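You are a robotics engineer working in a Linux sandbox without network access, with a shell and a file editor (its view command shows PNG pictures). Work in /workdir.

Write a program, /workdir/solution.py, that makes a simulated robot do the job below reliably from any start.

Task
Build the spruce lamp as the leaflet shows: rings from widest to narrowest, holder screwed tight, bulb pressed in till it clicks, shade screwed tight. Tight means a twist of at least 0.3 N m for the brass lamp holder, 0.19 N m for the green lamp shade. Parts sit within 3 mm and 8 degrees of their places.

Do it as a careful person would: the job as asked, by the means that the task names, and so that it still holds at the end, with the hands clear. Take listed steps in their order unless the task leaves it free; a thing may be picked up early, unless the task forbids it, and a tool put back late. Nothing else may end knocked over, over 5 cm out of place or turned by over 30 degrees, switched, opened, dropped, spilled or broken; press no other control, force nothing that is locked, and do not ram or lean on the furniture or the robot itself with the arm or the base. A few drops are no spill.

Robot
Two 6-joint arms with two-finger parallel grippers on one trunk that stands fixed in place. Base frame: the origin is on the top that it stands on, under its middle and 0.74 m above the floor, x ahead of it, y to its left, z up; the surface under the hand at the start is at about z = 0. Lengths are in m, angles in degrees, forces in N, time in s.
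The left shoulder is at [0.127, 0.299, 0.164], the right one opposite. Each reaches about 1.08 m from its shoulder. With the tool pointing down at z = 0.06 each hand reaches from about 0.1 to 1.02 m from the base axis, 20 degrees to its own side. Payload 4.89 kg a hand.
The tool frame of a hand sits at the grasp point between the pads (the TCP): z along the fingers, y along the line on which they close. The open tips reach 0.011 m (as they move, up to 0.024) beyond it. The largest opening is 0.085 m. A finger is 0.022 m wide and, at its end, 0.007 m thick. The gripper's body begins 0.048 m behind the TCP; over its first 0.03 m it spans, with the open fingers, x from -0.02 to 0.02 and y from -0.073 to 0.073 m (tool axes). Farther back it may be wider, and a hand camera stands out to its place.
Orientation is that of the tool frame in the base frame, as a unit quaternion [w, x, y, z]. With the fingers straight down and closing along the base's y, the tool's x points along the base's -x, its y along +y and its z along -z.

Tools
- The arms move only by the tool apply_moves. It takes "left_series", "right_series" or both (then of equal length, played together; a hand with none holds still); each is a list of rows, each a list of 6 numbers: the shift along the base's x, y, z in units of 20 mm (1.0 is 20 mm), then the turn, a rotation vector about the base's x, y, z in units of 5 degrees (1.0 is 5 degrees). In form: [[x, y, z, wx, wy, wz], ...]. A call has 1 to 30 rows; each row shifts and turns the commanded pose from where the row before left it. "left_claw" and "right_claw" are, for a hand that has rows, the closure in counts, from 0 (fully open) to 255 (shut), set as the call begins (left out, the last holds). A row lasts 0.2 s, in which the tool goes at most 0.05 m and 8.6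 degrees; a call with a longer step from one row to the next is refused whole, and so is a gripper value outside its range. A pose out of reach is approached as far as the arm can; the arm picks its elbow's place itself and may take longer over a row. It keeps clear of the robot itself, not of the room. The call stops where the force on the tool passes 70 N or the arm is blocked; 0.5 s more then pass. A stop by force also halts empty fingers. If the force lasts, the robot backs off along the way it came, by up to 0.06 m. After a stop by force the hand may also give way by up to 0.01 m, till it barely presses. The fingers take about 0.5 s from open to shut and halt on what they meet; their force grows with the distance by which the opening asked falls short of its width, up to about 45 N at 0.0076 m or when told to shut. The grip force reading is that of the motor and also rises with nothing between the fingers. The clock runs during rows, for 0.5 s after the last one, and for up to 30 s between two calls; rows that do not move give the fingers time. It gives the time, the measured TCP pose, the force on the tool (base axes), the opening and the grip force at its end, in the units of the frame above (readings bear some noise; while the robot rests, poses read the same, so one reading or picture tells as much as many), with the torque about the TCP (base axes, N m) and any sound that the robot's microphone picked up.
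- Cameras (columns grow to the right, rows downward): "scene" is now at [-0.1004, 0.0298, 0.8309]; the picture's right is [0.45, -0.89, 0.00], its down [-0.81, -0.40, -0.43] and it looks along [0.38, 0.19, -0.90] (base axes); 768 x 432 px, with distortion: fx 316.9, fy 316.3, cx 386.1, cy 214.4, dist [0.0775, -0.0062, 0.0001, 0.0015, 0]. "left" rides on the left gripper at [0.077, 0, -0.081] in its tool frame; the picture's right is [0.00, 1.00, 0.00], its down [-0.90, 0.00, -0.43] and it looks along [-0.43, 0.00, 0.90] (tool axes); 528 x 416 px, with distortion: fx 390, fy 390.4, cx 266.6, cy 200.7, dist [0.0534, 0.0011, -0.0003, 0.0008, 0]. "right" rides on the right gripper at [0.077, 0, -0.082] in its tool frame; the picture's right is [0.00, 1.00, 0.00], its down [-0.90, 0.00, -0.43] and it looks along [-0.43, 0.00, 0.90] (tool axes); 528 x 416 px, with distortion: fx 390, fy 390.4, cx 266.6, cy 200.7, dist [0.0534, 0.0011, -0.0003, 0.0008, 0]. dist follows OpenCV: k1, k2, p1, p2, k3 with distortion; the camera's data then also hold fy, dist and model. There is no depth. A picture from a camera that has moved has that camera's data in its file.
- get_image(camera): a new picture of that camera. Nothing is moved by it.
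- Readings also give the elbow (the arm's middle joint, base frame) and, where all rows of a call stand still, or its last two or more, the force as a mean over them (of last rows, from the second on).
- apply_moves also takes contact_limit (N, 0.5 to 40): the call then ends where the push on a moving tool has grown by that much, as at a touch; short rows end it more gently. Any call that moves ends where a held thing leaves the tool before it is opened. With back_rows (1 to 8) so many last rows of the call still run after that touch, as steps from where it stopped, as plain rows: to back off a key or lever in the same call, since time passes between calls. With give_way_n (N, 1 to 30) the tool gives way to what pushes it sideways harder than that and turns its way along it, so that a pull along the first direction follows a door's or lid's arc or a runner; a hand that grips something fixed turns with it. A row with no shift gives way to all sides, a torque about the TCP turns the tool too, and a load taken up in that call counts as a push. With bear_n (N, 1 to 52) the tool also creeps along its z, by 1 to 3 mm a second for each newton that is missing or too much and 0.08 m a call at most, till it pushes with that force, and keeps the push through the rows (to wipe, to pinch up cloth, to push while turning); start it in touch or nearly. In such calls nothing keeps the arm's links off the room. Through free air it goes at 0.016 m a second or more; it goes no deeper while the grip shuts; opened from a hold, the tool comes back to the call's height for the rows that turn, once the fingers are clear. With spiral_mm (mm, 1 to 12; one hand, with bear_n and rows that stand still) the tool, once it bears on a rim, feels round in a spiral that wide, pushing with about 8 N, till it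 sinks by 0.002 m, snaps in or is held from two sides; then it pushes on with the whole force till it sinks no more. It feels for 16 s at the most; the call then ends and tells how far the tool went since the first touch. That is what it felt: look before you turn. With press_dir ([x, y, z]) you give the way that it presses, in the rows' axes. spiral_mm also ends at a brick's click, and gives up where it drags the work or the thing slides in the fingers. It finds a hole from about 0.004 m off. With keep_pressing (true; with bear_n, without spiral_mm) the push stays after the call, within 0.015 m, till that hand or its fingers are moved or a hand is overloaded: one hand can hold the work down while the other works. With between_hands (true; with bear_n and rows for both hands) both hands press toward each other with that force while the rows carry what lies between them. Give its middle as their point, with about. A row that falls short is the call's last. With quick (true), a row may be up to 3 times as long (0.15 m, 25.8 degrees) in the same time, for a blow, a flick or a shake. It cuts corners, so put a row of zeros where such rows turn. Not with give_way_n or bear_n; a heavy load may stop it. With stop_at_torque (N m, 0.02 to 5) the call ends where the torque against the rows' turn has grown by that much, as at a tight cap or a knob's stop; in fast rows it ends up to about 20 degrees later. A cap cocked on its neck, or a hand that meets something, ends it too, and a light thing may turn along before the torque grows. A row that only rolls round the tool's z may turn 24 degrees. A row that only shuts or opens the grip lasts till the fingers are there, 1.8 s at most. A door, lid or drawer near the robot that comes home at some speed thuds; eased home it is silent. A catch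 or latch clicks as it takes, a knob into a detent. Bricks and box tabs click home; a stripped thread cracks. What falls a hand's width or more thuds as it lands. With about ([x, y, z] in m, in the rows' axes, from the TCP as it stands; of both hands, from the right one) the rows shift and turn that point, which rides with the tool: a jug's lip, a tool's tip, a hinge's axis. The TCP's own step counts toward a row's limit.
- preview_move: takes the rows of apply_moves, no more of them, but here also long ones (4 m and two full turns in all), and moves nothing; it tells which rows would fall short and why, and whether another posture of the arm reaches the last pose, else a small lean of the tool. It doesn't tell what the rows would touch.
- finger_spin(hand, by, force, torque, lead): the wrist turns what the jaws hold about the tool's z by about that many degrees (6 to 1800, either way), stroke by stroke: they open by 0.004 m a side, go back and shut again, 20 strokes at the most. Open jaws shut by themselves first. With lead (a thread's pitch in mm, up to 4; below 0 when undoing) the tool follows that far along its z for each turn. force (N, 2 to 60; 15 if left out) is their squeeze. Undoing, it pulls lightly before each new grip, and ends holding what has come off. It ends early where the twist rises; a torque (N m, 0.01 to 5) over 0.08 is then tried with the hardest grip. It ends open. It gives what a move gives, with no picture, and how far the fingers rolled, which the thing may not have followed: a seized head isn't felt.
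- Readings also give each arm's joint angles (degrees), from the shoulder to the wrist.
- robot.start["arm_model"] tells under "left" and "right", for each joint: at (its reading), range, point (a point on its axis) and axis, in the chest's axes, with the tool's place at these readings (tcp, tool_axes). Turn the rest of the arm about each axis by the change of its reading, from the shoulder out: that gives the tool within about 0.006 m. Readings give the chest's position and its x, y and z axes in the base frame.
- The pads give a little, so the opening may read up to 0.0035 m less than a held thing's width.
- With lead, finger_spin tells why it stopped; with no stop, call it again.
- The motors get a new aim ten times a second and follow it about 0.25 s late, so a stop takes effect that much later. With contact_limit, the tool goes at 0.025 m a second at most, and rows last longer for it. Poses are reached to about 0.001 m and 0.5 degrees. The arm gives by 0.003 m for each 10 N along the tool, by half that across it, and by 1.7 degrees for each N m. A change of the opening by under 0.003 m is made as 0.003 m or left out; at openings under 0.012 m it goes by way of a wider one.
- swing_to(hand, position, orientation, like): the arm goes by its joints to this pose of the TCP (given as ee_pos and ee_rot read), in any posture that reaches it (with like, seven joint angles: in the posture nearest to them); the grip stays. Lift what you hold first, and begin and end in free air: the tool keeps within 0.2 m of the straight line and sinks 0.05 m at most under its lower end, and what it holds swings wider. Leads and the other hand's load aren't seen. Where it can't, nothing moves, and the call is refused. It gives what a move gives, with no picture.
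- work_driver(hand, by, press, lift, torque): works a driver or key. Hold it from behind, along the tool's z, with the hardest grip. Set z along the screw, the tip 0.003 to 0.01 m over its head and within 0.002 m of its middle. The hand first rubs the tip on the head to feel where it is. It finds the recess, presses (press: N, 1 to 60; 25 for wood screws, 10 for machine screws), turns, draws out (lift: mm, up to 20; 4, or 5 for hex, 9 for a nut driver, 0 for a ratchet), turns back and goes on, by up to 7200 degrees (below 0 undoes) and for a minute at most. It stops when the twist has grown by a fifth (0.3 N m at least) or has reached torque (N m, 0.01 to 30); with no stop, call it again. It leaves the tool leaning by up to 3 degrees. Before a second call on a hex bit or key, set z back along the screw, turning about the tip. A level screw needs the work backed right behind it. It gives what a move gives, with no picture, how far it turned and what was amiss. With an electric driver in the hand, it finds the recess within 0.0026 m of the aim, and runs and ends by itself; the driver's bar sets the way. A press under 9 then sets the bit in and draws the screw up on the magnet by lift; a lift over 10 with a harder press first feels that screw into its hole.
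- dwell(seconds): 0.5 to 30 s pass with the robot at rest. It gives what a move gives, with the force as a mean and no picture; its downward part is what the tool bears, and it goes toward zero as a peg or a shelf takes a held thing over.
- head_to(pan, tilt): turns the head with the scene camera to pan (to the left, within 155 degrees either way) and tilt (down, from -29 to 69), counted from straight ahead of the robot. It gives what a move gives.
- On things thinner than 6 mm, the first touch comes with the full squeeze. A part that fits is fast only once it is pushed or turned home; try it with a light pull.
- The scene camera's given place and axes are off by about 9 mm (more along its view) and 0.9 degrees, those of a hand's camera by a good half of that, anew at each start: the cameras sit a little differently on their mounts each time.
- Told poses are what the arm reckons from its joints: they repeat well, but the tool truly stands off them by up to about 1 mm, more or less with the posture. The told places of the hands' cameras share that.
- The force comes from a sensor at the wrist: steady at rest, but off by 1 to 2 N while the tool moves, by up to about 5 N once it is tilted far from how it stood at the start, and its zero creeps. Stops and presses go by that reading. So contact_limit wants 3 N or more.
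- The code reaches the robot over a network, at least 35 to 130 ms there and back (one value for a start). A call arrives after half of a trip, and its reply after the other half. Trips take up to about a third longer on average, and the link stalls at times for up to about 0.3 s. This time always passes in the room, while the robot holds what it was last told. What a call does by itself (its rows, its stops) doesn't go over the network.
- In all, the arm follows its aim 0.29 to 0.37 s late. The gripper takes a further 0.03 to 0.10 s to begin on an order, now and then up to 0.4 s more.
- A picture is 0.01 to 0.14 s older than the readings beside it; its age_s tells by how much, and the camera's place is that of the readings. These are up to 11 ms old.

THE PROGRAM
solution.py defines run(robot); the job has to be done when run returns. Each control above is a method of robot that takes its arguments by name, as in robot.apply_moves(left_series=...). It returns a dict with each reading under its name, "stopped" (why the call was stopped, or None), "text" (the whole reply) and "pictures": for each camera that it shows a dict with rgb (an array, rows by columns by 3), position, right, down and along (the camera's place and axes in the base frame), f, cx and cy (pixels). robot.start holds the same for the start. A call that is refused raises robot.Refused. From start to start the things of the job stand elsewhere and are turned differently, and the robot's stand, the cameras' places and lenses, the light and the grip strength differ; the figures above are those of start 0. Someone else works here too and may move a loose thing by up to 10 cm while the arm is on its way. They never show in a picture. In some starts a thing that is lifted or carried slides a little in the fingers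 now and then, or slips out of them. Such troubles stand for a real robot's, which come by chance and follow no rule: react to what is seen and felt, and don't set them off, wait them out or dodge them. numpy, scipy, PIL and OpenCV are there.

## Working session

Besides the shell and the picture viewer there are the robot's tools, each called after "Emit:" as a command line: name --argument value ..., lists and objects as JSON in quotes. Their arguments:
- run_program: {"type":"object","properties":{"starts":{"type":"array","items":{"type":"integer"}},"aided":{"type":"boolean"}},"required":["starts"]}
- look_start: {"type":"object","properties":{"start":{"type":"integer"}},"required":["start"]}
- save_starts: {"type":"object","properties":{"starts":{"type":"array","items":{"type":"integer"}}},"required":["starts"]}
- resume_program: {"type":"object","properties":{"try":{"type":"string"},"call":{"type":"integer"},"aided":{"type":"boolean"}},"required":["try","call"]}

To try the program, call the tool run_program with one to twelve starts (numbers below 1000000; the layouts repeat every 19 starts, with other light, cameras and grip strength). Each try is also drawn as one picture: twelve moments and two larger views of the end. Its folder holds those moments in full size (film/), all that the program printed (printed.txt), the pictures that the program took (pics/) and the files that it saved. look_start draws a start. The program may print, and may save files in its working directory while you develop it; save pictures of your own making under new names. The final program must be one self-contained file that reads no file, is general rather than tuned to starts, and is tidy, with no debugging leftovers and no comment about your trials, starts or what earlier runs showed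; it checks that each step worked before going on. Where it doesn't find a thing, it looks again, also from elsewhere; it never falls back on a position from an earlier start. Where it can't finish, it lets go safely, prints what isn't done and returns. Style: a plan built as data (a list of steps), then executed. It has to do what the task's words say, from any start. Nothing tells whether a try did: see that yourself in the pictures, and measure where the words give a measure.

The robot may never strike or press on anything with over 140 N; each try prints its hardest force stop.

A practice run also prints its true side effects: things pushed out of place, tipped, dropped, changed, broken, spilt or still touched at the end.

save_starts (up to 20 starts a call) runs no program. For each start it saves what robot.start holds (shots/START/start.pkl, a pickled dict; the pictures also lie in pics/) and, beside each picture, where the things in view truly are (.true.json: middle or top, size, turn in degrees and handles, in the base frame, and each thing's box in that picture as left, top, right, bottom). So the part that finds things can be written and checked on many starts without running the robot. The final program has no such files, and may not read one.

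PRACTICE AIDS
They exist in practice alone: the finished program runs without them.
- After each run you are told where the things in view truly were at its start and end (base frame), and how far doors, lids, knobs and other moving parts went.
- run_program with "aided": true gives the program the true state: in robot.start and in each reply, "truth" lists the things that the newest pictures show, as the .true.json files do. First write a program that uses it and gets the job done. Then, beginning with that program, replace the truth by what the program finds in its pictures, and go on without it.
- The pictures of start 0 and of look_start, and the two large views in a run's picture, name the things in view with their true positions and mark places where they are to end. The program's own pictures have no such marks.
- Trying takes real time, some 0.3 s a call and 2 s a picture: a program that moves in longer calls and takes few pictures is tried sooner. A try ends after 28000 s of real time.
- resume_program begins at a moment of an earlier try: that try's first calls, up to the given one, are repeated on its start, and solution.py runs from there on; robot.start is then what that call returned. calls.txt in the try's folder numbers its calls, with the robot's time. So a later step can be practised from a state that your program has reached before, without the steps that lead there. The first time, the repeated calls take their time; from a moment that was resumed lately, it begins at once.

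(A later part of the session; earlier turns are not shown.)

View /workdir/m.png

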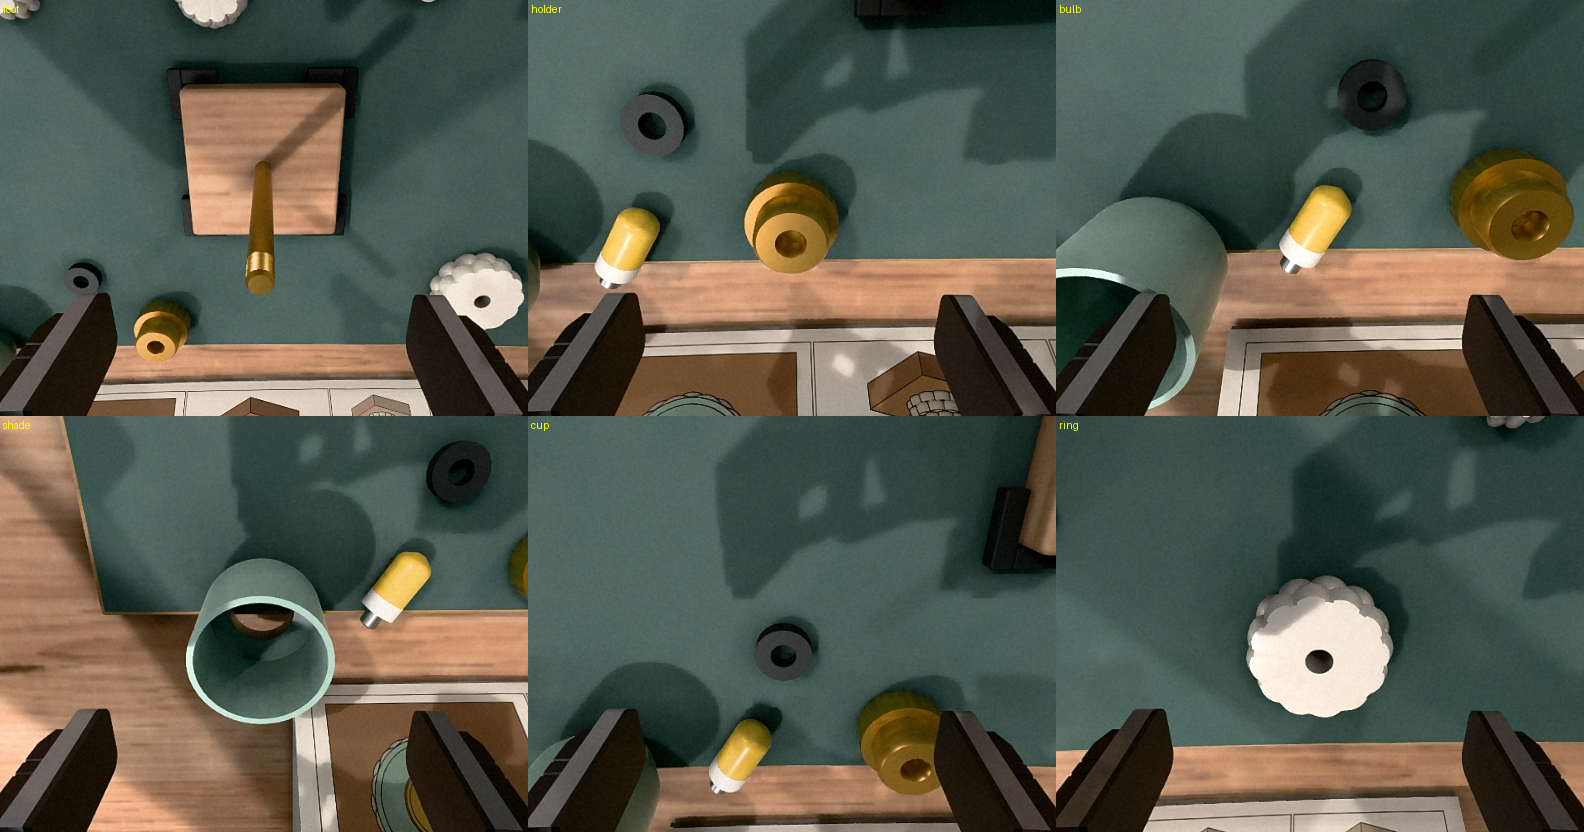

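```bash
mkdir -p /workdir/src && cd /workdir && cat > src/a_geometry.py <<'E'
"""Builds the spruce lamp: six rings, the holder, the bulb and the shade, in that order.

Lengths are in metres, angles in degrees. A pose is a 4 x 4 matrix in the base frame.
"""
from dataclasses import dataclass, field

import cv2
import numpy as np
from scipy import ndimage
from scipy.optimize import least_squares
from scipy.spatial.transform import Rotation

# ----------------------------------------------------------------------------- geometry

X, Y, Z = np.eye(3)


class Setback(Exception):
    """A step did not work out; the message says what was seen or felt."""


def unit(v):
    v = np.asarray(v, float)
    return v / np.maximum(np.linalg.norm(v, axis=-1, keepdims=True), 1e-12)


def turn(axis, degrees):
    return Rotation.from_rotvec(unit(axis) * np.radians(degrees)).as_matrix()


def heading(degrees):
    return turn(Z, degrees)[:, 0]


def angle_between(a, b):
    return float(np.degrees(np.arccos(np.clip(unit(a) @ unit(b), -1, 1))))


def pose(point, axes=None):
    T = np.eye(4)
    T[:3, 3] = point
    if axes is not None:
        T[:3, :3] = axes
    return T


def shifted(T, offset):
    return pose(T[:3, 3] + offset, T[:3, :3])


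def apply(T, points):
    return np.asarray(points) @ T[:3, :3].T + T[:3, 3]


def frame_about(axis):
    """Right-handed axes whose third is the given one."""
    axis = unit(axis)
    first = unit(np.cross(Y if abs(axis[1]) < 0.9 else X, axis))
    return np.c_[first, np.cross(axis, first), axis]


def pointing_down(yaw):
    """Tool axes with the fingers straight down and the hand camera looking toward this heading."""
    return turn(Z, yaw) @ np.diag([-1.0, 1.0, -1.0])


def difference(A, B):
    """Shift and rotation vector (degrees) that take pose A to pose B."""
    return B[:3, 3] - A[:3, 3], Rotation.from_matrix(B[:3, :3] @ A[:3, :3].T).as_rotvec(degrees=True)


def between(A, B, share):
    shift, spin = difference(A, B)
    return pose(A[:3, 3] + share * shift, Rotation.from_rotvec(share * spin, degrees=True).as_matrix() @ A[:3, :3])


@dataclass
class Box:
    place: np.ndarray
    half: tuple

    def distance(self, points):
        d = np.abs((points - self.place[:3, 3]) @ self.place[:3, :3]) - self.half
        return np.linalg.norm(np.maximum(d, 0), axis=-1) + np.minimum(d.max(-1), 0)


@dataclass
class Cylinder:
    centre: np.ndarray
    axis: np.ndarray
    radius: float
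    half: float

    def distance(self, points):
        offset = points - self.centre
        along = offset @ self.axis
        across = np.sqrt(np.maximum((offset ** 2).sum(-1) - along ** 2, 0)) - self.radius
        along = np.abs(along) - self.half
        return np.hypot(np.maximum(across, 0), np.maximum(along, 0)) + np.minimum(np.maximum(across, along), 0)


def clearance(balls, solids):
    """Least gap between balls (..., n, 4: centre and radius) and solids."""
    return np.min([(solid.distance(balls[..., :3]) - balls[..., 3]).min(-1) for solid in solids], axis=0)


def ball_chain(a, b, radius):
    count = int(np.linalg.norm(np.subtract(b, a)) / radius) + 2
    return np.c_[np.linspace(a, b, count), np.full(count, radius)]


def carried(T, balls):
    return np.c_[apply(T, balls[:, :3]), balls[:, 3]]


E
cat > src/b_arm.py <<'E'
# ----------------------------------------------------------------------------- the robot's build

SIDE = {"left": -1, "right": 1}
OTHER = {"left": "right", "right": "left"}
SHOULDER = {"left": np.array([0.06, 0.42, 0.164]), "right": np.array([0.06, -0.42, 0.164])}
UPPER_ARM, FOREARM, WRIST_OFFSET, WRIST_LINK, HAND_LENGTH = 0.425, 0.392, 0.134, 0.1, 0.242
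JOINT_LOW = np.array([-166, -90, 12, -60, 20, -170])
JOINT_HIGH = np.array([166, 105, 161, 265, 160, 170])
PARKED = {"left": np.array([-160.0, 0, 75, 75, 90, 0]), "right": np.array([-10.0, 0, 75, 75, 90, 0])}
FULL_OPENING = 0.085
MAST = [Cylinder(np.array([0, 0, 0.03]), Z, 0.06, 0.03), Cylinder(np.array([-0.01, 0, 0.45]), Z, 0.035, 0.45)]


def linkage(hand, joints):
    """Sideways direction of the arm's plane, elbow, wrist (both in that plane), wrist link and tool pose."""
    side, q = SIDE[hand], np.radians(joints)
    ahead = np.array([np.cos(q[0]), side * np.sin(q[0]), 0])
    inward = side * np.cross(Z, ahead)
    elbow = SHOULDER[hand] + UPPER_ARM * (np.sin(q[1]) * ahead + np.cos(q[1]) * Z)
    wrist = elbow + FOREARM * (np.sin(q[1] + q[2]) * ahead + np.cos(q[1] + q[2]) * Z)
    pitch = q[1] + q[2] - q[3]
    link = np.cos(pitch) * ahead - np.sin(pitch) * Z
    z = -(np.sin(pitch) * ahead + np.cos(pitch) * Z) * np.sin(q[4]) + inward * np.cos(q[4])
    x = -link * np.cos(q[5]) - np.cross(z, link) * np.sin(side * q[5])
    point = wrist + WRIST_OFFSET * inward + WRIST_LINK * link + HAND_LENGTH * z
    return inward, elbow, wrist, link, pose(point, np.c_[x, np.cross(z, x), z])


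def tool_pose(hand, joints):
    return linkage(hand, joints)[-1]


def joints_for(hand, T):
    """Elbow-up joint angles for a tool pose, or None where it is out of the joints' range."""
    side, x, z = SIDE[hand], T[:3, 0], T[:3, 2]
    centre = T[:3, 3] - HAND_LENGTH * z - SHOULDER[hand]
    reach = np.hypot(*centre[:2])
    if reach < WRIST_OFFSET + 0.02:
        return None
    bearing = np.arctan2(centre[1], centre[0]) - np.arcsin(side * WRIST_OFFSET / reach)
    ahead = np.array([np.cos(bearing), np.sin(bearing), 0])
    pitch = np.arctan2(-z @ ahead, -z[2])
    link = np.cos(pitch) * ahead - np.sin(pitch) * Z
    wrist = centre - WRIST_LINK * link
    bend = ((wrist @ ahead) ** 2 + wrist[2] ** 2 - UPPER_ARM ** 2 - FOREARM ** 2) / (2 * UPPER_ARM * FOREARM)
    if abs(bend) > 1:
        return None
    elbow = np.arccos(bend)
    lift = np.arctan2(wrist @ ahead, wrist[2]) - np.arctan2(FOREARM * np.sin(elbow), UPPER_ARM + FOREARM * bend)
    swivel = np.arccos(np.clip(side * z @ np.cross(Z, ahead), -1, 1))
    roll = side * np.arctan2(-x @ np.cross(z, link), -x @ link)
    joints = np.degrees([side * bearing, lift, elbow, lift + elbow - pitch, swivel, roll])
    joints[0] = (joints[0] + 180) % 360 - 180
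    joints[3] = (joints[3] + 76) % 360 - 76
    return joints if np.all((JOINT_LOW <= joints) & (joints <= JOINT_HIGH)) else None


def tip_reach(opening):
    """How far the finger tips stand beyond the tool's origin at this opening."""
    return np.sqrt(0.0575 ** 2 - (0.037 - (FULL_OPENING - opening) / 2) ** 2) - 0.033


def hand_balls(opening):
    """The gripper and its camera as balls in the tool frame."""
    tip, half, chains = tip_reach(opening), opening / 2, []
    for side in (-1, 1):
        for x in (-0.008, 0, 0.008):
            chains.append(ball_chain([x, side * (half + 0.0035), tip - 0.0035],
                                     [x, side * (half + 0.0035), tip - 0.02], 0.0035)[::2])
        for x in (-0.005, 0.005):
            chains.append(ball_chain([x, side * (half + 0.008), tip - 0.011],
                                     [x, side * (half + 0.009), tip - 0.036], 0.006))
            chains.append(ball_chain([x, side * (half + 0.013), tip - 0.048],
                                     [x, side * (0.052 + half / 5), -0.062], 0.013))
    chains.append(ball_chain([0, -0.04, -0.068], [0, 0.04, -0.068], 0.02))
    chains.append(ball_chain([0, 0, -0.1], [0, 0, -0.16], 0.042))
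    chains.append(ball_chain([0.05, 0, -0.1], [0.08, 0, -0.094], 0.022))
    return np.vstack(chains)


def arm_balls(hand, joints):
    """An arm without its gripper as balls: the trunk end (base to elbow), the forearm and the wrist."""
    inward, elbow, wrist, link, T = linkage(hand, joints)
    shoulder, z = SHOULDER[hand], T[:3, 2]
    knee = wrist + WRIST_OFFSET * inward
    trunk = [ball_chain(shoulder - 0.15 * Z, shoulder - 0.11 * Z, 0.072),
             ball_chain(shoulder - 0.08 * Z, shoulder + 0.02 * Z, 0.06),
             ball_chain(shoulder + 0.04 * inward, shoulder + 0.158 * inward, 0.06),
             ball_chain(shoulder + 0.138 * inward, elbow + 0.138 * inward, 0.05),
             ball_chain(elbow + 0.027 * inward, elbow + 0.147 * inward, 0.056)]
    hinge = [ball_chain(wrist - 0.013 * inward, knee, 0.04),
             ball_chain(knee - 0.02 * link, knee + WRIST_LINK * link, 0.04),
             ball_chain(knee + WRIST_LINK * link - 0.02 * z, knee + WRIST_LINK * link + 0.07 * z, 0.04)]
    return np.vstack(trunk), ball_chain(elbow + 0.007 * inward, wrist + 0.007 * inward, 0.038), np.vstack(hinge)


def ball_gap(a, b):
    return (np.linalg.norm(a[:, None, :3] - b[None, :, :3], axis=-1) - a[:, None, 3] - b[None, :, 3]).min()


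E
cat > /tmp/t.py <<'E'
import sys; sys.path.insert(0,'/workdir')
exec(open('/workdir/src/a_geometry.py').read()+open('/workdir/src/b_arm.py').read())
import pickle,time
for s in range(4):
    d=pickle.load(open(f'/workdir/shots/{s}/start.pkl','rb'))
    for h in SIDE:
        q=np.delete(d[h+'_joint angles'],2); T=tool_pose(h,q)
        print(np.round(T[:3,3]-d[h+'_ee_pos'],4), np.round(joints_for(h,T)-q,3))
rng=np.random.default_rng(0); bad=0
for k in range(2000):
    h=['left','right'][k%2]; q=rng.uniform(JOINT_LOW,JOINT_HIGH); j=joints_for(h,tool_pose(h,q))
    if j is not None and np.abs(tool_pose(h,j)-tool_pose(h,q)).max()>1e-6: bad+=1
print(bad,len(hand_balls(0.05)),[len(b) for b in arm_balls('left',PARKED['left'])])
for h in SIDE: print(tool_pose(h,PARKED[h])[:3,3])
t=time.time()
for k in range(200): arm_balls('left',PARKED['left'])
print((time.time()-t)/200)
t=time.time()
T=tool_pose('left',PARKED['left'])
for k in range(200): joints_for('left',T)
print((time.time()-t)/200)
E
python /tmp/t.py
```

```text
[-0.0002 -0.0002  0.    ] [0. 0. 0. 0. 0. 0.]
[ 0.0007  0.0004 -0.    ] [-0. -0.  0.  0.  0.  0.]
[ 0.0002 -0.0003  0.0001] [ 0. -0.  0. -0.  0.  0.]
[-0.      0.0001  0.0001] [ 0. -0.  0.  0.  0. -0.]
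[ 0.0001 -0.0001 -0.0001] [-0.  0.  0.  0.  0. -0.]
[ 0.      0.0001 -0.0006] [0. 0. 0. 0. 0. 0.]
[-0.0001  0.      0.0003] [ 0.  0. -0.  0.  0.  0.]
[-0.0003 -0.0001 -0.0002] [-0. -0.  0.  0.  0. -0.]
0 74 [22, 12, 14]
[-0.34394652  0.70962433  0.44845707]
[ 0.55464012 -0.37115123  0.44845707]
0.00046506762504577637
0.00010853886604309082
```

```bash
cd /workdir && python - <<'E'
import cv2,pickle,numpy as np,json
ims=[]
for s in range(19):
    d=pickle.load(open(f'shots/{s}/start.pkl','rb')); p=d['pictures']['scene']
    g=np.mgrid[0.9:-0.2:-0.005,0.8:-0.4:-0.005]
    P=np.stack([g[0],g[1],np.full_like(g[0],0.012)],-1)
    R=np.array([p['right'],p['down'],p['along']])
    uv,_=cv2.projectPoints(P.reshape(-1,3),cv2.Rodrigues(R)[0],-R@p['position'],np.array([[p['f'],0,p['cx']],[0,p['fy'],p['cy']],[0,0,1]]),p['dist'])
    uv=uv.reshape(*P.shape[:2],2).astype('f4')
    im=cv2.remap(p['rgb'],uv[...,0],uv[...,1],cv2.INTER_LINEAR); ims.append(im)
ims.append(ims[0]*0)
cv2.imwrite('m.png',np.vstack([np.hstack(ims[i*5:i*5+5]) for i in range(4)])[...,::-1])
E
```

```text
(no output)
```

View /workdir/m.png

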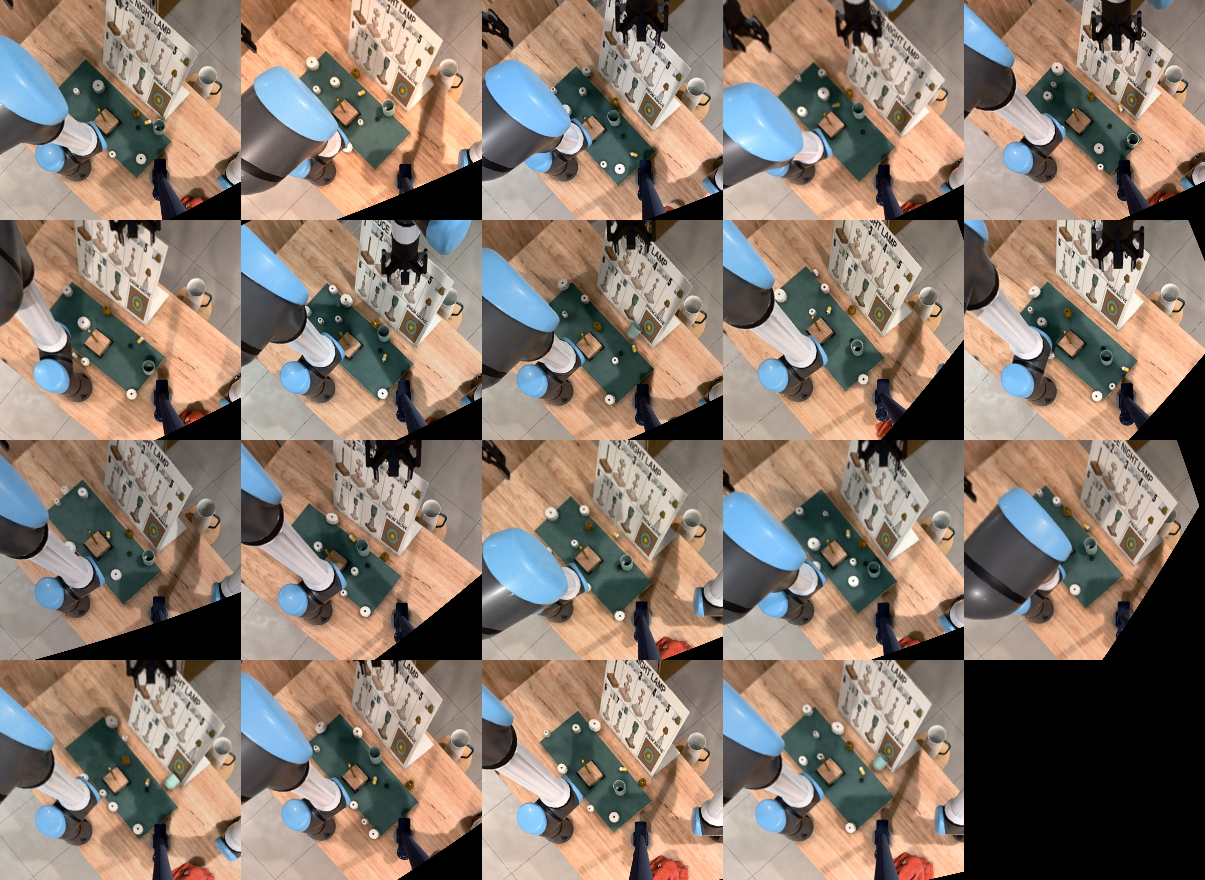

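```bash
cd /workdir && cat > src/c_camera.py <<'E'
# ----------------------------------------------------------------------------- pictures


class View:
    """A picture with its camera; `fault` is the calibrated error of the told camera pose."""

    def __init__(self, picture, hand=None, tool=None, opening=None, fault=None):
        axes = np.array([picture["right"], picture["down"], picture["along"]]).T
        self.told = pose(picture["position"], Rotation.from_matrix(axes).as_matrix())
        self.rgb = np.asarray(picture["rgb"])
        self.focal = np.array([picture["f"], picture.get("fy", picture["f"])])
        self.middle = np.array([picture["cx"], picture["cy"]])
        self.lens = np.array(picture.get("dist", np.zeros(5)), float)
        self.hand, self.tool, self.opening = hand, tool, opening
        self.place = self.told if fault is None else self.told @ fault

    @property
    def eye(self):
        return self.place[:3, 3]

    def project(self, points):
        """Pixels of points; those behind the camera or far off its axis land far outside the picture."""
        local = (np.asarray(points) - self.eye) @ self.place[:3, :3]
        depth = np.maximum(local[..., 2], 0.25 * np.hypot(local[..., 0], local[..., 1]) + 1e-9)
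        x, y = local[..., 0] / depth, local[..., 1] / depth
        k1, k2, p1, p2 = self.lens[:4]
        r2 = x * x + y * y
        bend = 1 + k1 * np.minimum(r2, 3) + k2 * np.minimum(r2, 3) ** 2
        bent = np.stack([x * bend + 2 * p1 * x * y + p2 * (r2 + 2 * x * x),
                         y * bend + 2 * p2 * x * y + p1 * (r2 + 2 * y * y)], -1)
        return bent * self.focal + self.middle

    def bearings(self, pixels):
        """Unit rays through pixels, in the camera's axes."""
        flat = ((np.asarray(pixels, float) - self.middle) / self.focal).reshape(-1, 1, 2)
        flat = cv2.undistortPoints(flat, np.eye(3), self.lens).reshape(-1, 2)
        return unit(np.c_[flat, np.ones(len(flat))])

    def shows(self, pixels, border=2):
        return np.all((pixels >= border) & (pixels <= np.array(self.rgb.shape[1::-1]) - 1 - border), axis=-1)


def sample(image, pixels):
    """Values of an image at a two-dimensional array of pixels."""
    return cv2.remap(image, pixels.astype(np.float32), None, cv2.INTER_LINEAR, borderMode=cv2.BORDER_REPLICATE)


def ground_grid(frame, length, width, step):
    """Points that cover a rectangle in the x-y plane of a frame, rows along its y."""
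    u, v = np.meshgrid(np.arange(-length / 2, length / 2, step), np.arange(-width / 2, width / 2, step))
    return apply(frame, np.stack([u, v, np.zeros_like(u)], -1))


E
cat > /tmp/t.py <<'E'
exec(''.join(open('/workdir/src/'+f).read() for f in ['a_geometry.py','b_arm.py','c_camera.py']))
import pickle,time,json
BOARD_SIZE=(0.6,0.26); BOARD_TOP=0.012
def rough_board(view):
    step=0.004
    grid=ground_grid(pose([0.35,0,BOARD_TOP]),1.1,1.6,step); px=view.project(grid)
    r,g,b=np.moveaxis(sample(cv2.GaussianBlur(view.rgb,(0,0),1),px).astype(float)+5,-1,0)
    green=(g>1.06*r)&(g>0.95*b)&view.shows(px)
    green=ndimage.binary_opening(green,iterations=2)
    labels,count=ndimage.label(ndimage.binary_dilation(green,iterations=4))
    if not count: return None
    best=np.argmax(np.bincount(labels[green]))
    points=grid[green&(labels==best)][:,:2].astype(np.float32)
    (x,y),(a,b),ang=cv2.minAreaRect(points)
    if a<b: a,b,ang=b,a,ang+90
    return x,y,a,b,ang,len(points)*step**2/(0.6*0.26)
for s in range(19):
    d=pickle.load(open(f'/workdir/shots/{s}/start.pkl','rb'))
    t=[t for c in ['scene','left','right'] for t in json.load(open(f'/workdir/shots/{s}/pics/000_{c}.true.json'))['things'] if 'board' in t['name']]
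    print(s,np.round(rough_board(View(d['pictures']['scene'])),3),t and (t[0]['centre'],t[0]['yaw']+180))
E
python /tmp/t.py
```

```text
0 [ 0.322  0.233  0.59   0.292 46.848  0.744] ([0.298, 0.241, 0.01], 46.0)
1 [ 0.368  0.234  0.58   0.291 45.     0.67 ] ([0.364, 0.269, 0.01], 46.0)
2 [ 0.273  0.224  0.579  0.248 42.357  0.666] ([0.269, 0.246, 0.01], 43.0)
3 [ 0.299  0.226  0.583  0.271 44.63   0.761] ([0.304, 0.238, 0.01], 45.0)
4 [ 0.31   0.206  0.572  0.241 48.155  0.718] ([0.314, 0.206, 0.01], 47.0)
5 [ 0.305  0.289  0.592  0.251 51.009  0.755] ([0.297, 0.29, 0.01], 51.0)
6 [ 0.319  0.233  0.617  0.291 45.     0.733] ([0.29, 0.25, 0.01], 47.0)
7 [ 0.32   0.206  0.593  0.343 43.363  0.749] ([0.298, 0.236, 0.01], 43.0)
8 [ 0.359  0.288  0.598  0.25  40.179  0.753] []
9 [ 0.299  0.243  0.596  0.251 48.705  0.767] ([0.308, 0.244, 0.01], 48.0)
10 [ 0.401  0.278  0.6    0.279 41.257  0.807] ([0.36, 0.277, 0.01], 41.0)
11 [ 0.322  0.29   0.6    0.255 45.     0.63 ] ([0.314, 0.305, 0.01], 51.0)
12 [ 0.321  0.243  0.587  0.255 43.512  0.788] ([0.318, 0.242, 0.01], 44.0)
13 [ 0.343  0.22   0.594  0.258 39.806  0.816] ([0.351, 0.212, 0.01], 39.0)
14 [ 0.368  0.29   0.585  0.252 40.914  0.509] ([0.368, 0.283, 0.01], 41.0)
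15 [ 0.341  0.16   0.584  0.339 39.56   0.813] ([0.326, 0.194, 0.01], 39.0)
16 [ 0.337  0.193  0.587  0.275 41.634  0.802] ([0.313, 0.215, 0.01], 42.0)
17 [ 0.342  0.235  0.578  0.25  39.447  0.789] []
18 [ 0.358  0.241  0.594  0.25  41.309  0.806] []
```

```bash
cd /workdir && cat > dev/collect1.py <<'E'
import pickle,time
BOARD_TOP=0.012
def rough_board(view):
    step=0.004
    grid=ground_grid(pose([0.35,0,BOARD_TOP]),1.1,1.6,step); px=view.project(grid)
    r,g,b=np.moveaxis(sample(cv2.GaussianBlur(view.rgb,(0,0),1),px).astype(float)+5,-1,0)
    green=(g>1.06*r)&(g>0.95*b)&view.shows(px)
    green=ndimage.binary_opening(green,iterations=2)
    labels,count=ndimage.label(ndimage.binary_dilation(green,iterations=1))
    best=np.argmax(np.bincount(labels[green]))
    points=grid[green&(labels==best)][:,:2].astype(np.float32)
    (x,y),(a,b),ang=cv2.minAreaRect(points)
    if a<b: a,b,ang=b,a,ang+90
    return pose([x,y,BOARD_TOP],turn(Z,(ang+45)%180-45)),(ang+45)%180-45
class Arm:
    def __init__(s,cell,hand): s.cell,s.hand=cell,hand; s.aim=s.pose
    def reading(s,n): return np.array(s.cell.readings[f'{s.hand}_{n}'])
    @property
    def pose(s): return pose(s.reading('ee_pos'),Rotation.from_quat(np.roll(s.reading('ee_rot'),-1)).as_matrix())
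    @property
    def joints(s): return np.delete(s.reading('joint angles'),2)
    def play(s,poses,step=0.045,**o):
        rows=[]
        for T in poses:
            d,w=difference(s.aim,T); n=int(max(np.linalg.norm(d)/step,np.linalg.norm(w)/8.3))+1
            rows+=[np.r_[d/n/0.02,w/n/5].tolist()]*n; s.aim=T
        rows+=[[0]*6]
        for k in range(0,len(rows),30):
            r=s.cell.readings=s.cell.robot.apply_moves(**{s.hand+'_series':rows[k:k+30]},**o)
            if r['stopped']: print('STOP',r['stopped']); s.aim=s.pose; return
        d,w=difference(s.aim,s.pose); print(s.hand,len(rows),np.round(s.aim[:3,3],3),'err',np.round(d*1000,1),np.round(w,2),s.joints)
        if np.linalg.norm(d)>0.004: print('SHORT',r['text']); s.aim=s.pose
    def jmove(s,q1):
        q0=s.joints; P=[tool_pose(s.hand,q) for q in np.linspace(q0,q1,30)]
        c=sum(max(np.linalg.norm(d)/0.04,np.linalg.norm(w)/7.5) for d,w in map(difference,P,P[1:]))
        s.play([tool_pose(s.hand,q) for q in np.linspace(q0,q1,int(c)+2)[1:]])
    def look(s,tag):
        r=s.cell.robot.get_image(camera=s.hand)
        s.cell.log.append(dict(tag=tag,hand=s.hand,pic=r['pictures'][s.hand],tool=s.pose,opening=float(s.reading('gripper_width')),truth=r.get('truth')))
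        return r
class Cell:
    def __init__(s,robot): s.robot=robot; s.readings=robot.start; s.log=[]
def run(robot):
    t0=time.time()
    c=Cell(robot); L,R=Arm(c,'left'),Arm(c,'right')
    B,yaw=rough_board(View(robot.start['pictures']['scene']))
    for a in (R,L): a.play([shifted(a.aim,max(0.35-a.aim[2,3],0)*Z)])
    R.jmove(PARKED['right'])
    for u,v,dy,z in [(0.27,-0.02,-180,0.32),(0.06,-0.03,-180,0.32),(-0.13,-0.03,-180,0.32),(-0.12,-0.04,-90,0.32),(-0.28,-0.02,0,0.32),(-0.09,-0.03,0,0.32),(0.1,-0.02,0,0.32),(0.1,-0.02,-90,0.32)]:
        p=apply(B,[u,v,0]); p[2]=z
        q=joints_for('left',pose(p,pointing_down(yaw+dy)))
        if q is None: print('no ik',u,v,dy); continue
        L.jmove(q); L.look(f'survey')
    for k in range(3): L.play([])
    pickle.dump(dict(log=c.log,start={k:v for k,v in robot.start.items()}),open('log.pkl','wb'))
    print('clock',c.readings['clock'],'real',time.time()-t0,time.strftime('%X'))
E
cat src/a_geometry.py src/b_arm.py src/c_camera.py dev/collect1.py > solution.py
```

```text
(no output)
```

Emit:
run_program --starts '[0,1,5,7]' --aided true

```text
start 0: the program ran to its end; ended at 32 s after 22 calls; force stops 0; side effects: none; picture: runs/010_start0/film.png
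truly, at the start (base frame, m): porcelain scale ring middle [0.453, 0.3, 0.02], turned 127.0 degrees; porcelain scale ring middle [0.095, 0.091, 0.02], turned -176.0 degrees; porcelain scale ring middle [0.118, 0.233, 0.02], turned -115.0 degrees; porcelain scale ring middle [0.43, 0.409, 0.02], turned 55.0 degrees; brass lamp holder middle [0.317, 0.115, 0.026], turned -179.0 degrees; yellow push-in bulb middle [0.276, 0.054, 0.021], turned -166.0 degrees; green lamp shade middle [0.237, 0.002, 0.042], turned 38.0 degrees; lamp leaflet middle [0.503, 0.063, 0.133], turned -133.0 degrees; lamp work board middle [0.298, 0.241, 0.01], turned -134.0 degrees; lamp foot middle [0.277, 0.262, 0.078], turned -134.0 degrees
truly, at the end (base frame, m): porcelain scale ring middle [0.453, 0.3, 0.02], turned 127.0 degrees; porcelain scale ring middle [0.095, 0.091, 0.02], turned -176.0 degrees; porcelain scale ring middle [0.257, 0.399, 0.017], turned 170.0 degrees; porcelain scale ring middle [0.191, 0.308, 0.02], turned -163.0 degrees; porcelain scale ring middle [0.118, 0.233, 0.02], turned -115.0 degrees; porcelain scale ring middle [0.43, 0.409, 0.02], turned 55.0 degrees; brass lamp holder middle [0.317, 0.115, 0.026], turned -179.0 degrees; yellow push-in bulb middle [0.276, 0.054, 0.021], turned -166.0 degrees; green lamp shade middle [0.237, 0.002, 0.042], turned 38.0 degrees; lamp foot middle [0.277, 0.262, 0.078], turned -134.0 degrees; lamp work board middle [0.298, 0.241, 0.01], turned -134.0 degrees; lamp leaflet middle [0.503, 0.063, 0.133], turned -133.0 degrees
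right 2 [0.468 0.078 0.354] err [0.1 0.1 0. ] [ 0.   -0.11  0.  ] [38.6 19.1 66.5 85.7 90.  38.6]
left 2 [0.476 0.498 0.35 ] err [-0.1 -0.2  0.2] [0. 0. 0.] [-29.1 -12.3 100.4  88.1  90.  -29.1]
right 14 [ 0.555 -0.371  0.448] err [ 0.4 -0.1 -0.4] [ 0.34 -0.03  0.13] [-10.1   0.   75.   75.   89.7  -0.3]
left 19 [0.521 0.416 0.32 ] err [ 0.1 -0.2  0. ] [ 0.16  0.2  -0.18] [ -16.3   -6.6  100.1   93.4   90.1 -149.7]
left 7 [0.385 0.256 0.32 ] err [-0.3  0.1 -0.1] [ 0.16  0.2  -0.18] [   5.2  -21.1  110.9   89.7   90.1 -128.1]
left 6 [0.255 0.118 0.32 ] err [ 0.2 -0.3  0.4] [-0.05  0.11 -0.07] [ 35.3 -21.8 111.2  89.5  89.9 -97.9]
left 14 [0.269 0.118 0.32 ] err [ 0.5 -0.3  0. ] [-0.04 -0.11 -0.02] [ 33.9 -20.6 110.6  90.   90.   -9.3]
left 14 [0.145 0.015 0.32 ] err [0.1 0.  0.2] [-0.06 -0.15  0.08] [ 59.3 -13.6 105.8  92.2  90.1 106.2]
left 6 [0.282 0.147 0.32 ] err [ 0.2 -0.  -0.2] [-0.11 -0.05 -0.07] [ 28.4 -23.1 112.1  89.1  89.9  75.2]
left 6 [0.405 0.292 0.32 ] err [ 0.3  0.1 -0.4] [-0.11 -0.05 -0.07] [ -1.2 -20.6 110.7  90.1  89.9  45.7]
left 14 [0.405 0.292 0.32 ] err [0.5 1.3 0.4] [-0.32  0.13  0.08] [ -1.4 -20.5 110.5  89.8  89.7 -44.5]
left 1 [0.405 0.292 0.32 ] err [0.5 1.3 0.4] [-0.32  0.13  0.19] [ -1.4 -20.5 110.5  89.8  89.7 -44.5]
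left 1 [0.405 0.292 0.32 ] err [0.5 1.3 0.3] [-0.32  0.13  0.19] [ -1.4 -20.5 110.5  89.8  89.7 -44.5]
left 1 [0.405 0.292 0.32 ] err [0.5 1.3 0.3] [-0.32  0.13  0.19] [ -1.4 -20.5 110.5  89.8  89.7 -44.5]
clock 31.5 real 41.68736290931702 15:23:11

start 1: the program ran to its end; ended at 30 s after 22 calls; force stops 0; side effects: none; picture: runs/010_start1/film.png
truly, at the start (base frame, m): porcelain scale ring middle [0.593, 0.455, 0.02], turned -68.0 degrees; porcelain scale ring middle [0.176, 0.285, 0.016], turned -35.0 degrees; porcelain scale ring middle [0.498, 0.343, 0.02], turned 37.0 degrees; porcelain scale ring middle [0.462, 0.434, 0.02], turned 48.0 degrees; porcelain scale ring middle [0.299, 0.216, 0.02], turned -135.0 degrees; brass lamp holder middle [0.547, 0.241, 0.014], turned 8.0 degrees; yellow push-in bulb middle [0.44, 0.214, 0.021], turned -162.0 degrees; green lamp shade middle [0.35, 0.076, 0.042], turned 111.0 degrees; lamp foot middle [0.342, 0.29, 0.078], turned -134.0 degrees; lamp work board middle [0.364, 0.269, 0.01], turned -134.0 degrees; lamp leaflet middle [0.57, 0.065, 0.133], turned -134.0 degrees
truly, at the end (base frame, m): porcelain scale ring middle [0.593, 0.455, 0.02], turned -68.0 degrees; porcelain scale ring middle [0.176, 0.285, 0.016], turned -35.0 degrees; porcelain scale ring middle [0.498, 0.343, 0.02], turned 37.0 degrees; porcelain scale ring middle [0.247, 0.333, 0.02], turned -95.0 degrees; porcelain scale ring middle [0.462, 0.434, 0.02], turned 48.0 degrees; porcelain scale ring middle [0.299, 0.216, 0.02], turned -135.0 degrees; brass lamp holder middle [0.547, 0.241, 0.014], turned 8.0 degrees; yellow push-in bulb middle [0.44, 0.214, 0.021], turned -162.0 degrees; green lamp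 shade middle [0.35, 0.076, 0.042], turned 111.0 degrees; lamp foot middle [0.342, 0.29, 0.078], turned -134.0 degrees; lamp work board middle [0.364, 0.269, 0.01], turned -134.0 degrees; lamp leaflet middle [0.57, 0.065, 0.133], turned -134.0 degrees
right 3 [ 0.653 -0.282  0.35 ] err [0.2 0.2 0.4] [0. 0. 0.] [ 0.4 14.  73.7 87.7 90.   0.4]
left 2 [0.408 0.547 0.35 ] err [0.3 0.  0.5] [0. 0. 0.] [-41.2 -20.1 105.8  85.7  90.  -41.2]
right 6 [ 0.555 -0.371  0.448] err [ 0.3 -0.7 -0.6] [ 0.33 -0.14  0.13] [-10.2  -0.1  75.2  75.2  89.7  -0.3]
left 20 [0.557 0.427 0.32 ] err [ 0.4 -0.2  0.5] [-0.15  0.06 -0.23] [ -16.5   -1.6   95.4   93.7   89.8 -151.7]
left 7 [0.416 0.271 0.32 ] err [0.1 0.2 0.8] [-0.21 -0.09 -0.08] [   2.2  -17.9  108.7   90.9   89.8 -132.9]
left 6 [0.281 0.137 0.32 ] err [ 0.  -0.1  0.4] [-0.21 -0.09 -0.08] [  30.   -22.   111.4   89.5   89.9 -105.1]
left 14 [0.295 0.137 0.32 ] err [ 0.6 -0.1  1.1] [ 0.02 -0.26 -0.18] [ 29.  -20.5 110.4  90.   90.1 -16.3]
left 14 [0.168 0.038 0.32 ] err [0.2 0.1 0.8] [ 0.11  0.04 -0.08] [ 54.4 -16.  107.4  91.2  90.   99.4]
left 6 [0.31  0.165 0.32 ] err [-0.3  0.2  1.4] [ 0.06  0.15 -0.08] [ 23.5 -22.2 111.3  89.   90.   68.4]
left 6 [0.437 0.307 0.32 ] err [ 0.2 -0.2  0.9] [ 0.06  0.15 -0.08] [ -3.1 -16.5 107.7  91.1  90.   41.7]
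left 13 [0.437 0.307 0.32 ] err [ 0.  -0.4  0.9] [-0.11  0.04 -0.18] [ -3.1 -16.6 107.8  91.1  90.  -48.3]
left 1 [0.437 0.307 0.32 ] err [ 0.  -0.4  0.9] [-0.11  0.04 -0.13] [ -3.1 -16.6 107.8  91.1  90.  -48.2]
left 1 [0.437 0.307 0.32 ] err [ 0.  -0.4  0.9] [-0.11  0.04 -0.13] [ -3.1 -16.6 107.8  91.1  90.  -48.2]
left 1 [0.437 0.307 0.32 ] err [ 0.  -0.4  0.9] [-0.11  0.04 -0.13] [ -3.1 -16.6 107.8  91.1  90.  -48.2]
clock 29.6 real 40.58064866065979 15:23:10

start 5: the program ran to its end; ended at 33 s after 22 calls; force stops 0; side effects: none; picture: runs/010_start5/film.png
truly, at the start (base frame, m): porcelain scale ring middle [0.372, 0.379, 0.02], turned 138.0 degrees; porcelain scale ring middle [0.024, 0.145, 0.02], turned -99.0 degrees; porcelain scale ring middle [0.529, 0.459, 0.02], turned -158.0 degrees; porcelain scale ring middle [0.185, 0.376, 0.016], turned -68.0 degrees; porcelain scale ring middle [0.296, 0.494, 0.02], turned 146.0 degrees; porcelain scale ring middle [0.214, 0.426, 0.013], turned 45.0 degrees; brass lamp holder middle [0.43, 0.265, 0.026], turned -3.0 degrees; yellow push-in bulb middle [0.289, 0.1, 0.021], turned -135.0 degrees; green lamp shade middle [0.142, 0.059, 0.042], turned -47.0 degrees; lamp leaflet middle [0.573, 0.184, 0.133], turned -128.0 degrees; lamp work board middle [0.297, 0.29, 0.01], turned -129.0 degrees; lamp foot middle [0.274, 0.309, 0.078], turned -129.0 degrees
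truly, at the end (base frame, m): porcelain scale ring middle [0.372, 0.379, 0.02], turned 138.0 degrees; porcelain scale ring middle [0.024, 0.145, 0.02], turned -99.0 degrees; porcelain scale ring middle [0.529, 0.459, 0.02], turned -158.0 degrees; porcelain scale ring middle [0.296, 0.494, 0.02], turned 146.0 degrees; porcelain scale ring middle [0.214, 0.426, 0.013], turned 45.0 degrees; brass lamp holder middle [0.43, 0.265, 0.026], turned -3.0 degrees; yellow push-in bulb middle [0.289, 0.1, 0.021], turned -135.0 degrees; green lamp shade middle [0.142, 0.059, 0.042], turned -47.0 degrees; lamp foot middle [0.274, 0.309, 0.078], turned -129.0 degrees; lamp work board middle [0.297, 0.29, 0.01], turned -129.0 degrees; lamp leaflet middle [0.573, 0.184, 0.133], turned -128.0 degrees
right 3 [0.467 0.086 0.35 ] err [-0.1  0.   0.1] [0.11 0.   0.  ] [39.3 19.9 66.  85.8 90.  39.2]
left 2 [0.162 0.803 0.35 ] err [ 0.   0.  -0.6] [0. 0. 0.] [-94.8 -16.2 103.4  87.2  90.  -94.8]
right 14 [ 0.555 -0.371  0.448] err [-0.3  0.3 -0.1] [ 0.09 -0.24  0.13] [-10.   -0.2  75.2  75.2  89.9  -0.3]
left 19 [0.491 0.486 0.32 ] err [ 0.1 -0.7 -0.1] [-0.   -0.26 -0.19] [ -26.6  -10.5  103.5   93.1   89.9 -155.8]
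left 7 [0.366 0.317 0.32 ] err [-0.4  0.2  0.1] [ 0.05 -0.1  -0.08] [  -5.8  -27.7  114.5   86.9   90.1 -134.9]
left 6 [0.247 0.169 0.32 ] err [-0.   0.  -0.4] [ 0.05 -0.1  -0.08] [  28.1  -29.4  115.4   86.1   90.1 -101. ]
left 14 [0.261 0.17  0.32 ] err [-0.3 -0.6 -0.3] [-0.07  0.15 -0.27] [ 26.5 -28.1 114.8  86.6  89.9 -12.7]
left 14 [0.145 0.059 0.32 ] err [-0.2 -0.6 -0.3] [ 0.31 -0.11 -0.08] [ 55.9 -19.8 110.   90.   90.2 106.8]
left 6 [0.272 0.2   0.32 ] err [-0.8 -0.4 -0.1] [ 0.1   0.05 -0.19] [ 20.2 -30.6 115.9  85.3  90.   71. ]
left 6 [0.384 0.354 0.32 ] err [-0.4  0.6 -0.3] [-0.05  0.1  -0.08] [-12.6 -26.5 113.9  87.3  89.9  38.3]
left 13 [0.384 0.354 0.32 ] err [-0.5  0.2 -0.5] [ 0.    0.   -0.27] [-12.5 -26.5 114.   87.4  90.  -51.6]
left 1 [0.384 0.354 0.32 ] err [-0.5  0.2 -0.4] [ 0.    0.   -0.16] [-12.5 -26.6 114.   87.5  90.  -51.6]
left 1 [0.384 0.354 0.32 ] err [-0.5  0.2 -0.5] [ 0.    0.   -0.16] [-12.5 -26.6 114.   87.5  90.  -51.6]
left 1 [0.384 0.354 0.32 ] err [-0.5  0.2 -0.5] [ 0.    0.   -0.16] [-12.5 -26.6 114.   87.5  90.  -51.6]
clock 32.8 real 44.043999433517456 15:23:12

start 7: the program ran to its end; ended at 33 s after 22 calls; force stops 0; side effects: none; picture: runs/010_start7/film.png
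truly, at the start (base frame, m): porcelain scale ring middle [0.586, 0.386, 0.016], turned -13.0 degrees; porcelain scale ring middle [0.014, 0.159, 0.018], turned -95.0 degrees; porcelain scale ring middle [0.486, 0.48, 0.019], turned 60.0 degrees; porcelain scale ring middle [0.51, 0.279, 0.02], turned -159.0 degrees; porcelain scale ring middle [0.206, 0.131, 0.02], turned 89.0 degrees; porcelain scale ring middle [0.436, 0.376, 0.02], turned -30.0 degrees; brass lamp holder middle [0.373, 0.215, 0.026], turned -9.0 degrees; yellow push-in bulb middle [0.267, 0.037, 0.021], turned 104.0 degrees; green lamp shade middle [0.342, 0.04, 0.034], turned -32.0 degrees; lamp leaflet middle [0.494, 0.013, 0.133], turned -138.0 degrees; lamp work board middle [0.298, 0.236, 0.01], turned -137.0 degrees; lamp foot middle [0.277, 0.258, 0.078], turned -137.0 degrees
truly, at the end (base frame, m): porcelain scale ring middle [0.586, 0.386, 0.016], turned -13.0 degrees; porcelain scale ring middle [0.014, 0.159, 0.018], turned -95.0 degrees; porcelain scale ring middle [0.486, 0.48, 0.019], turned 60.0 degrees; porcelain scale ring middle [0.51, 0.279, 0.02], turned -159.0 degrees; porcelain scale ring middle [0.206, 0.131, 0.02], turned 89.0 degrees; porcelain scale ring middle [0.436, 0.376, 0.02], turned -30.0 degrees; brass lamp holder middle [0.373, 0.215, 0.026], turned -9.0 degrees; yellow push-in bulb middle [0.267, 0.037, 0.021], turned 104.0 degrees; green lamp shade middle [0.342, 0.04, 0.034], turned -32.0 degrees; lamp foot middle [0.277, 0.258, 0.078], turned -137.0 degrees; lamp work board middle [0.298, 0.236, 0.01], turned -137.0 degrees; lamp leaflet middle [0.494, 0.013, 0.133], turned -138.0 degrees
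right 3 [0.473 0.042 0.35 ] err [-0.4  0.4  0.4] [0. 0. 0.] [35.8 15.4 71.8 87.3 90.  35.8]
left 3 [0.422 0.583 0.35 ] err [-0.3 -0.1 -0.1] [0. 0. 0.] [-44.  -16.1 103.3  87.2  90.  -44.1]
right 13 [ 0.555 -0.371  0.448] err [-0.5  0.5 -0.4] [0.35 0.08 0.02] [-10.1   0.   75.1  74.9  89.7  -0.2]
left 20 [0.498 0.41  0.32 ] err [-0.5  0.3 -0.7] [ 0.17  0.19 -0.06] [ -16.4  -10.   103.    93.    90.2 -153.4]
left 7 [0.352 0.259 0.32 ] err [-0.7  0.4 -0.1] [0.21 0.08 0.04] [   5.2  -26.   113.6   87.5   90.2 -131.6]
left 6 [0.213 0.129 0.32 ] err [-0.1  0.6 -0.8] [ 0.   -0.    0.04] [ 38.  -26.9 114.2  87.3  90.  -98.8]
left 13 [0.228 0.129 0.32 ] err [ 0.3  0.4 -0.5] [-0.05 -0.11  0.2 ] [ 36.4 -25.7 113.6  88.   90.  -10.2]
left 13 [0.097 0.034 0.32 ] err [-0.4  0.1 -1.1] [ 0.04 -0.11  0.04] [ 64.4 -17.6 108.8  91.2  90.1 107.6]
left 6 [0.243 0.157 0.32 ] err [-0.2  0.8 -1.2] [ 0.   -0.    0.04] [ 30.4 -28.2 115.   86.7  90.   73.6]
left 6 [0.374 0.294 0.32 ] err [ 0.2  0.6 -0.8] [0.   0.   0.04] [ -1.6 -25.2 113.3  88.1  90.   41.6]
left 14 [0.374 0.294 0.32 ] err [ 0.4 -0.  -1.7] [-0.11  0.05 -0.06] [ -1.5 -25.1 113.4  88.3  89.9 -48.4]
left 1 [0.374 0.294 0.32 ] err [ 0.4 -0.  -1.7] [-0.11  0.05  0.09] [ -1.5 -25.1 113.4  88.3  89.9 -48.3]
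left 1 [0.374 0.294 0.32 ] err [ 0.4 -0.  -1.7] [-0.11  0.05  0.09] [ -1.5 -25.1 113.4  88.3  89.9 -48.3]
left 1 [0.374 0.294 0.32 ] err [ 0.4 -0.  -1.7] [-0.11  0.05  0.09] [ -1.5 -25.1 113.4  88.3  89.9 -48.3]
clock 33.4 real 45.48535180091858 15:23:15
```

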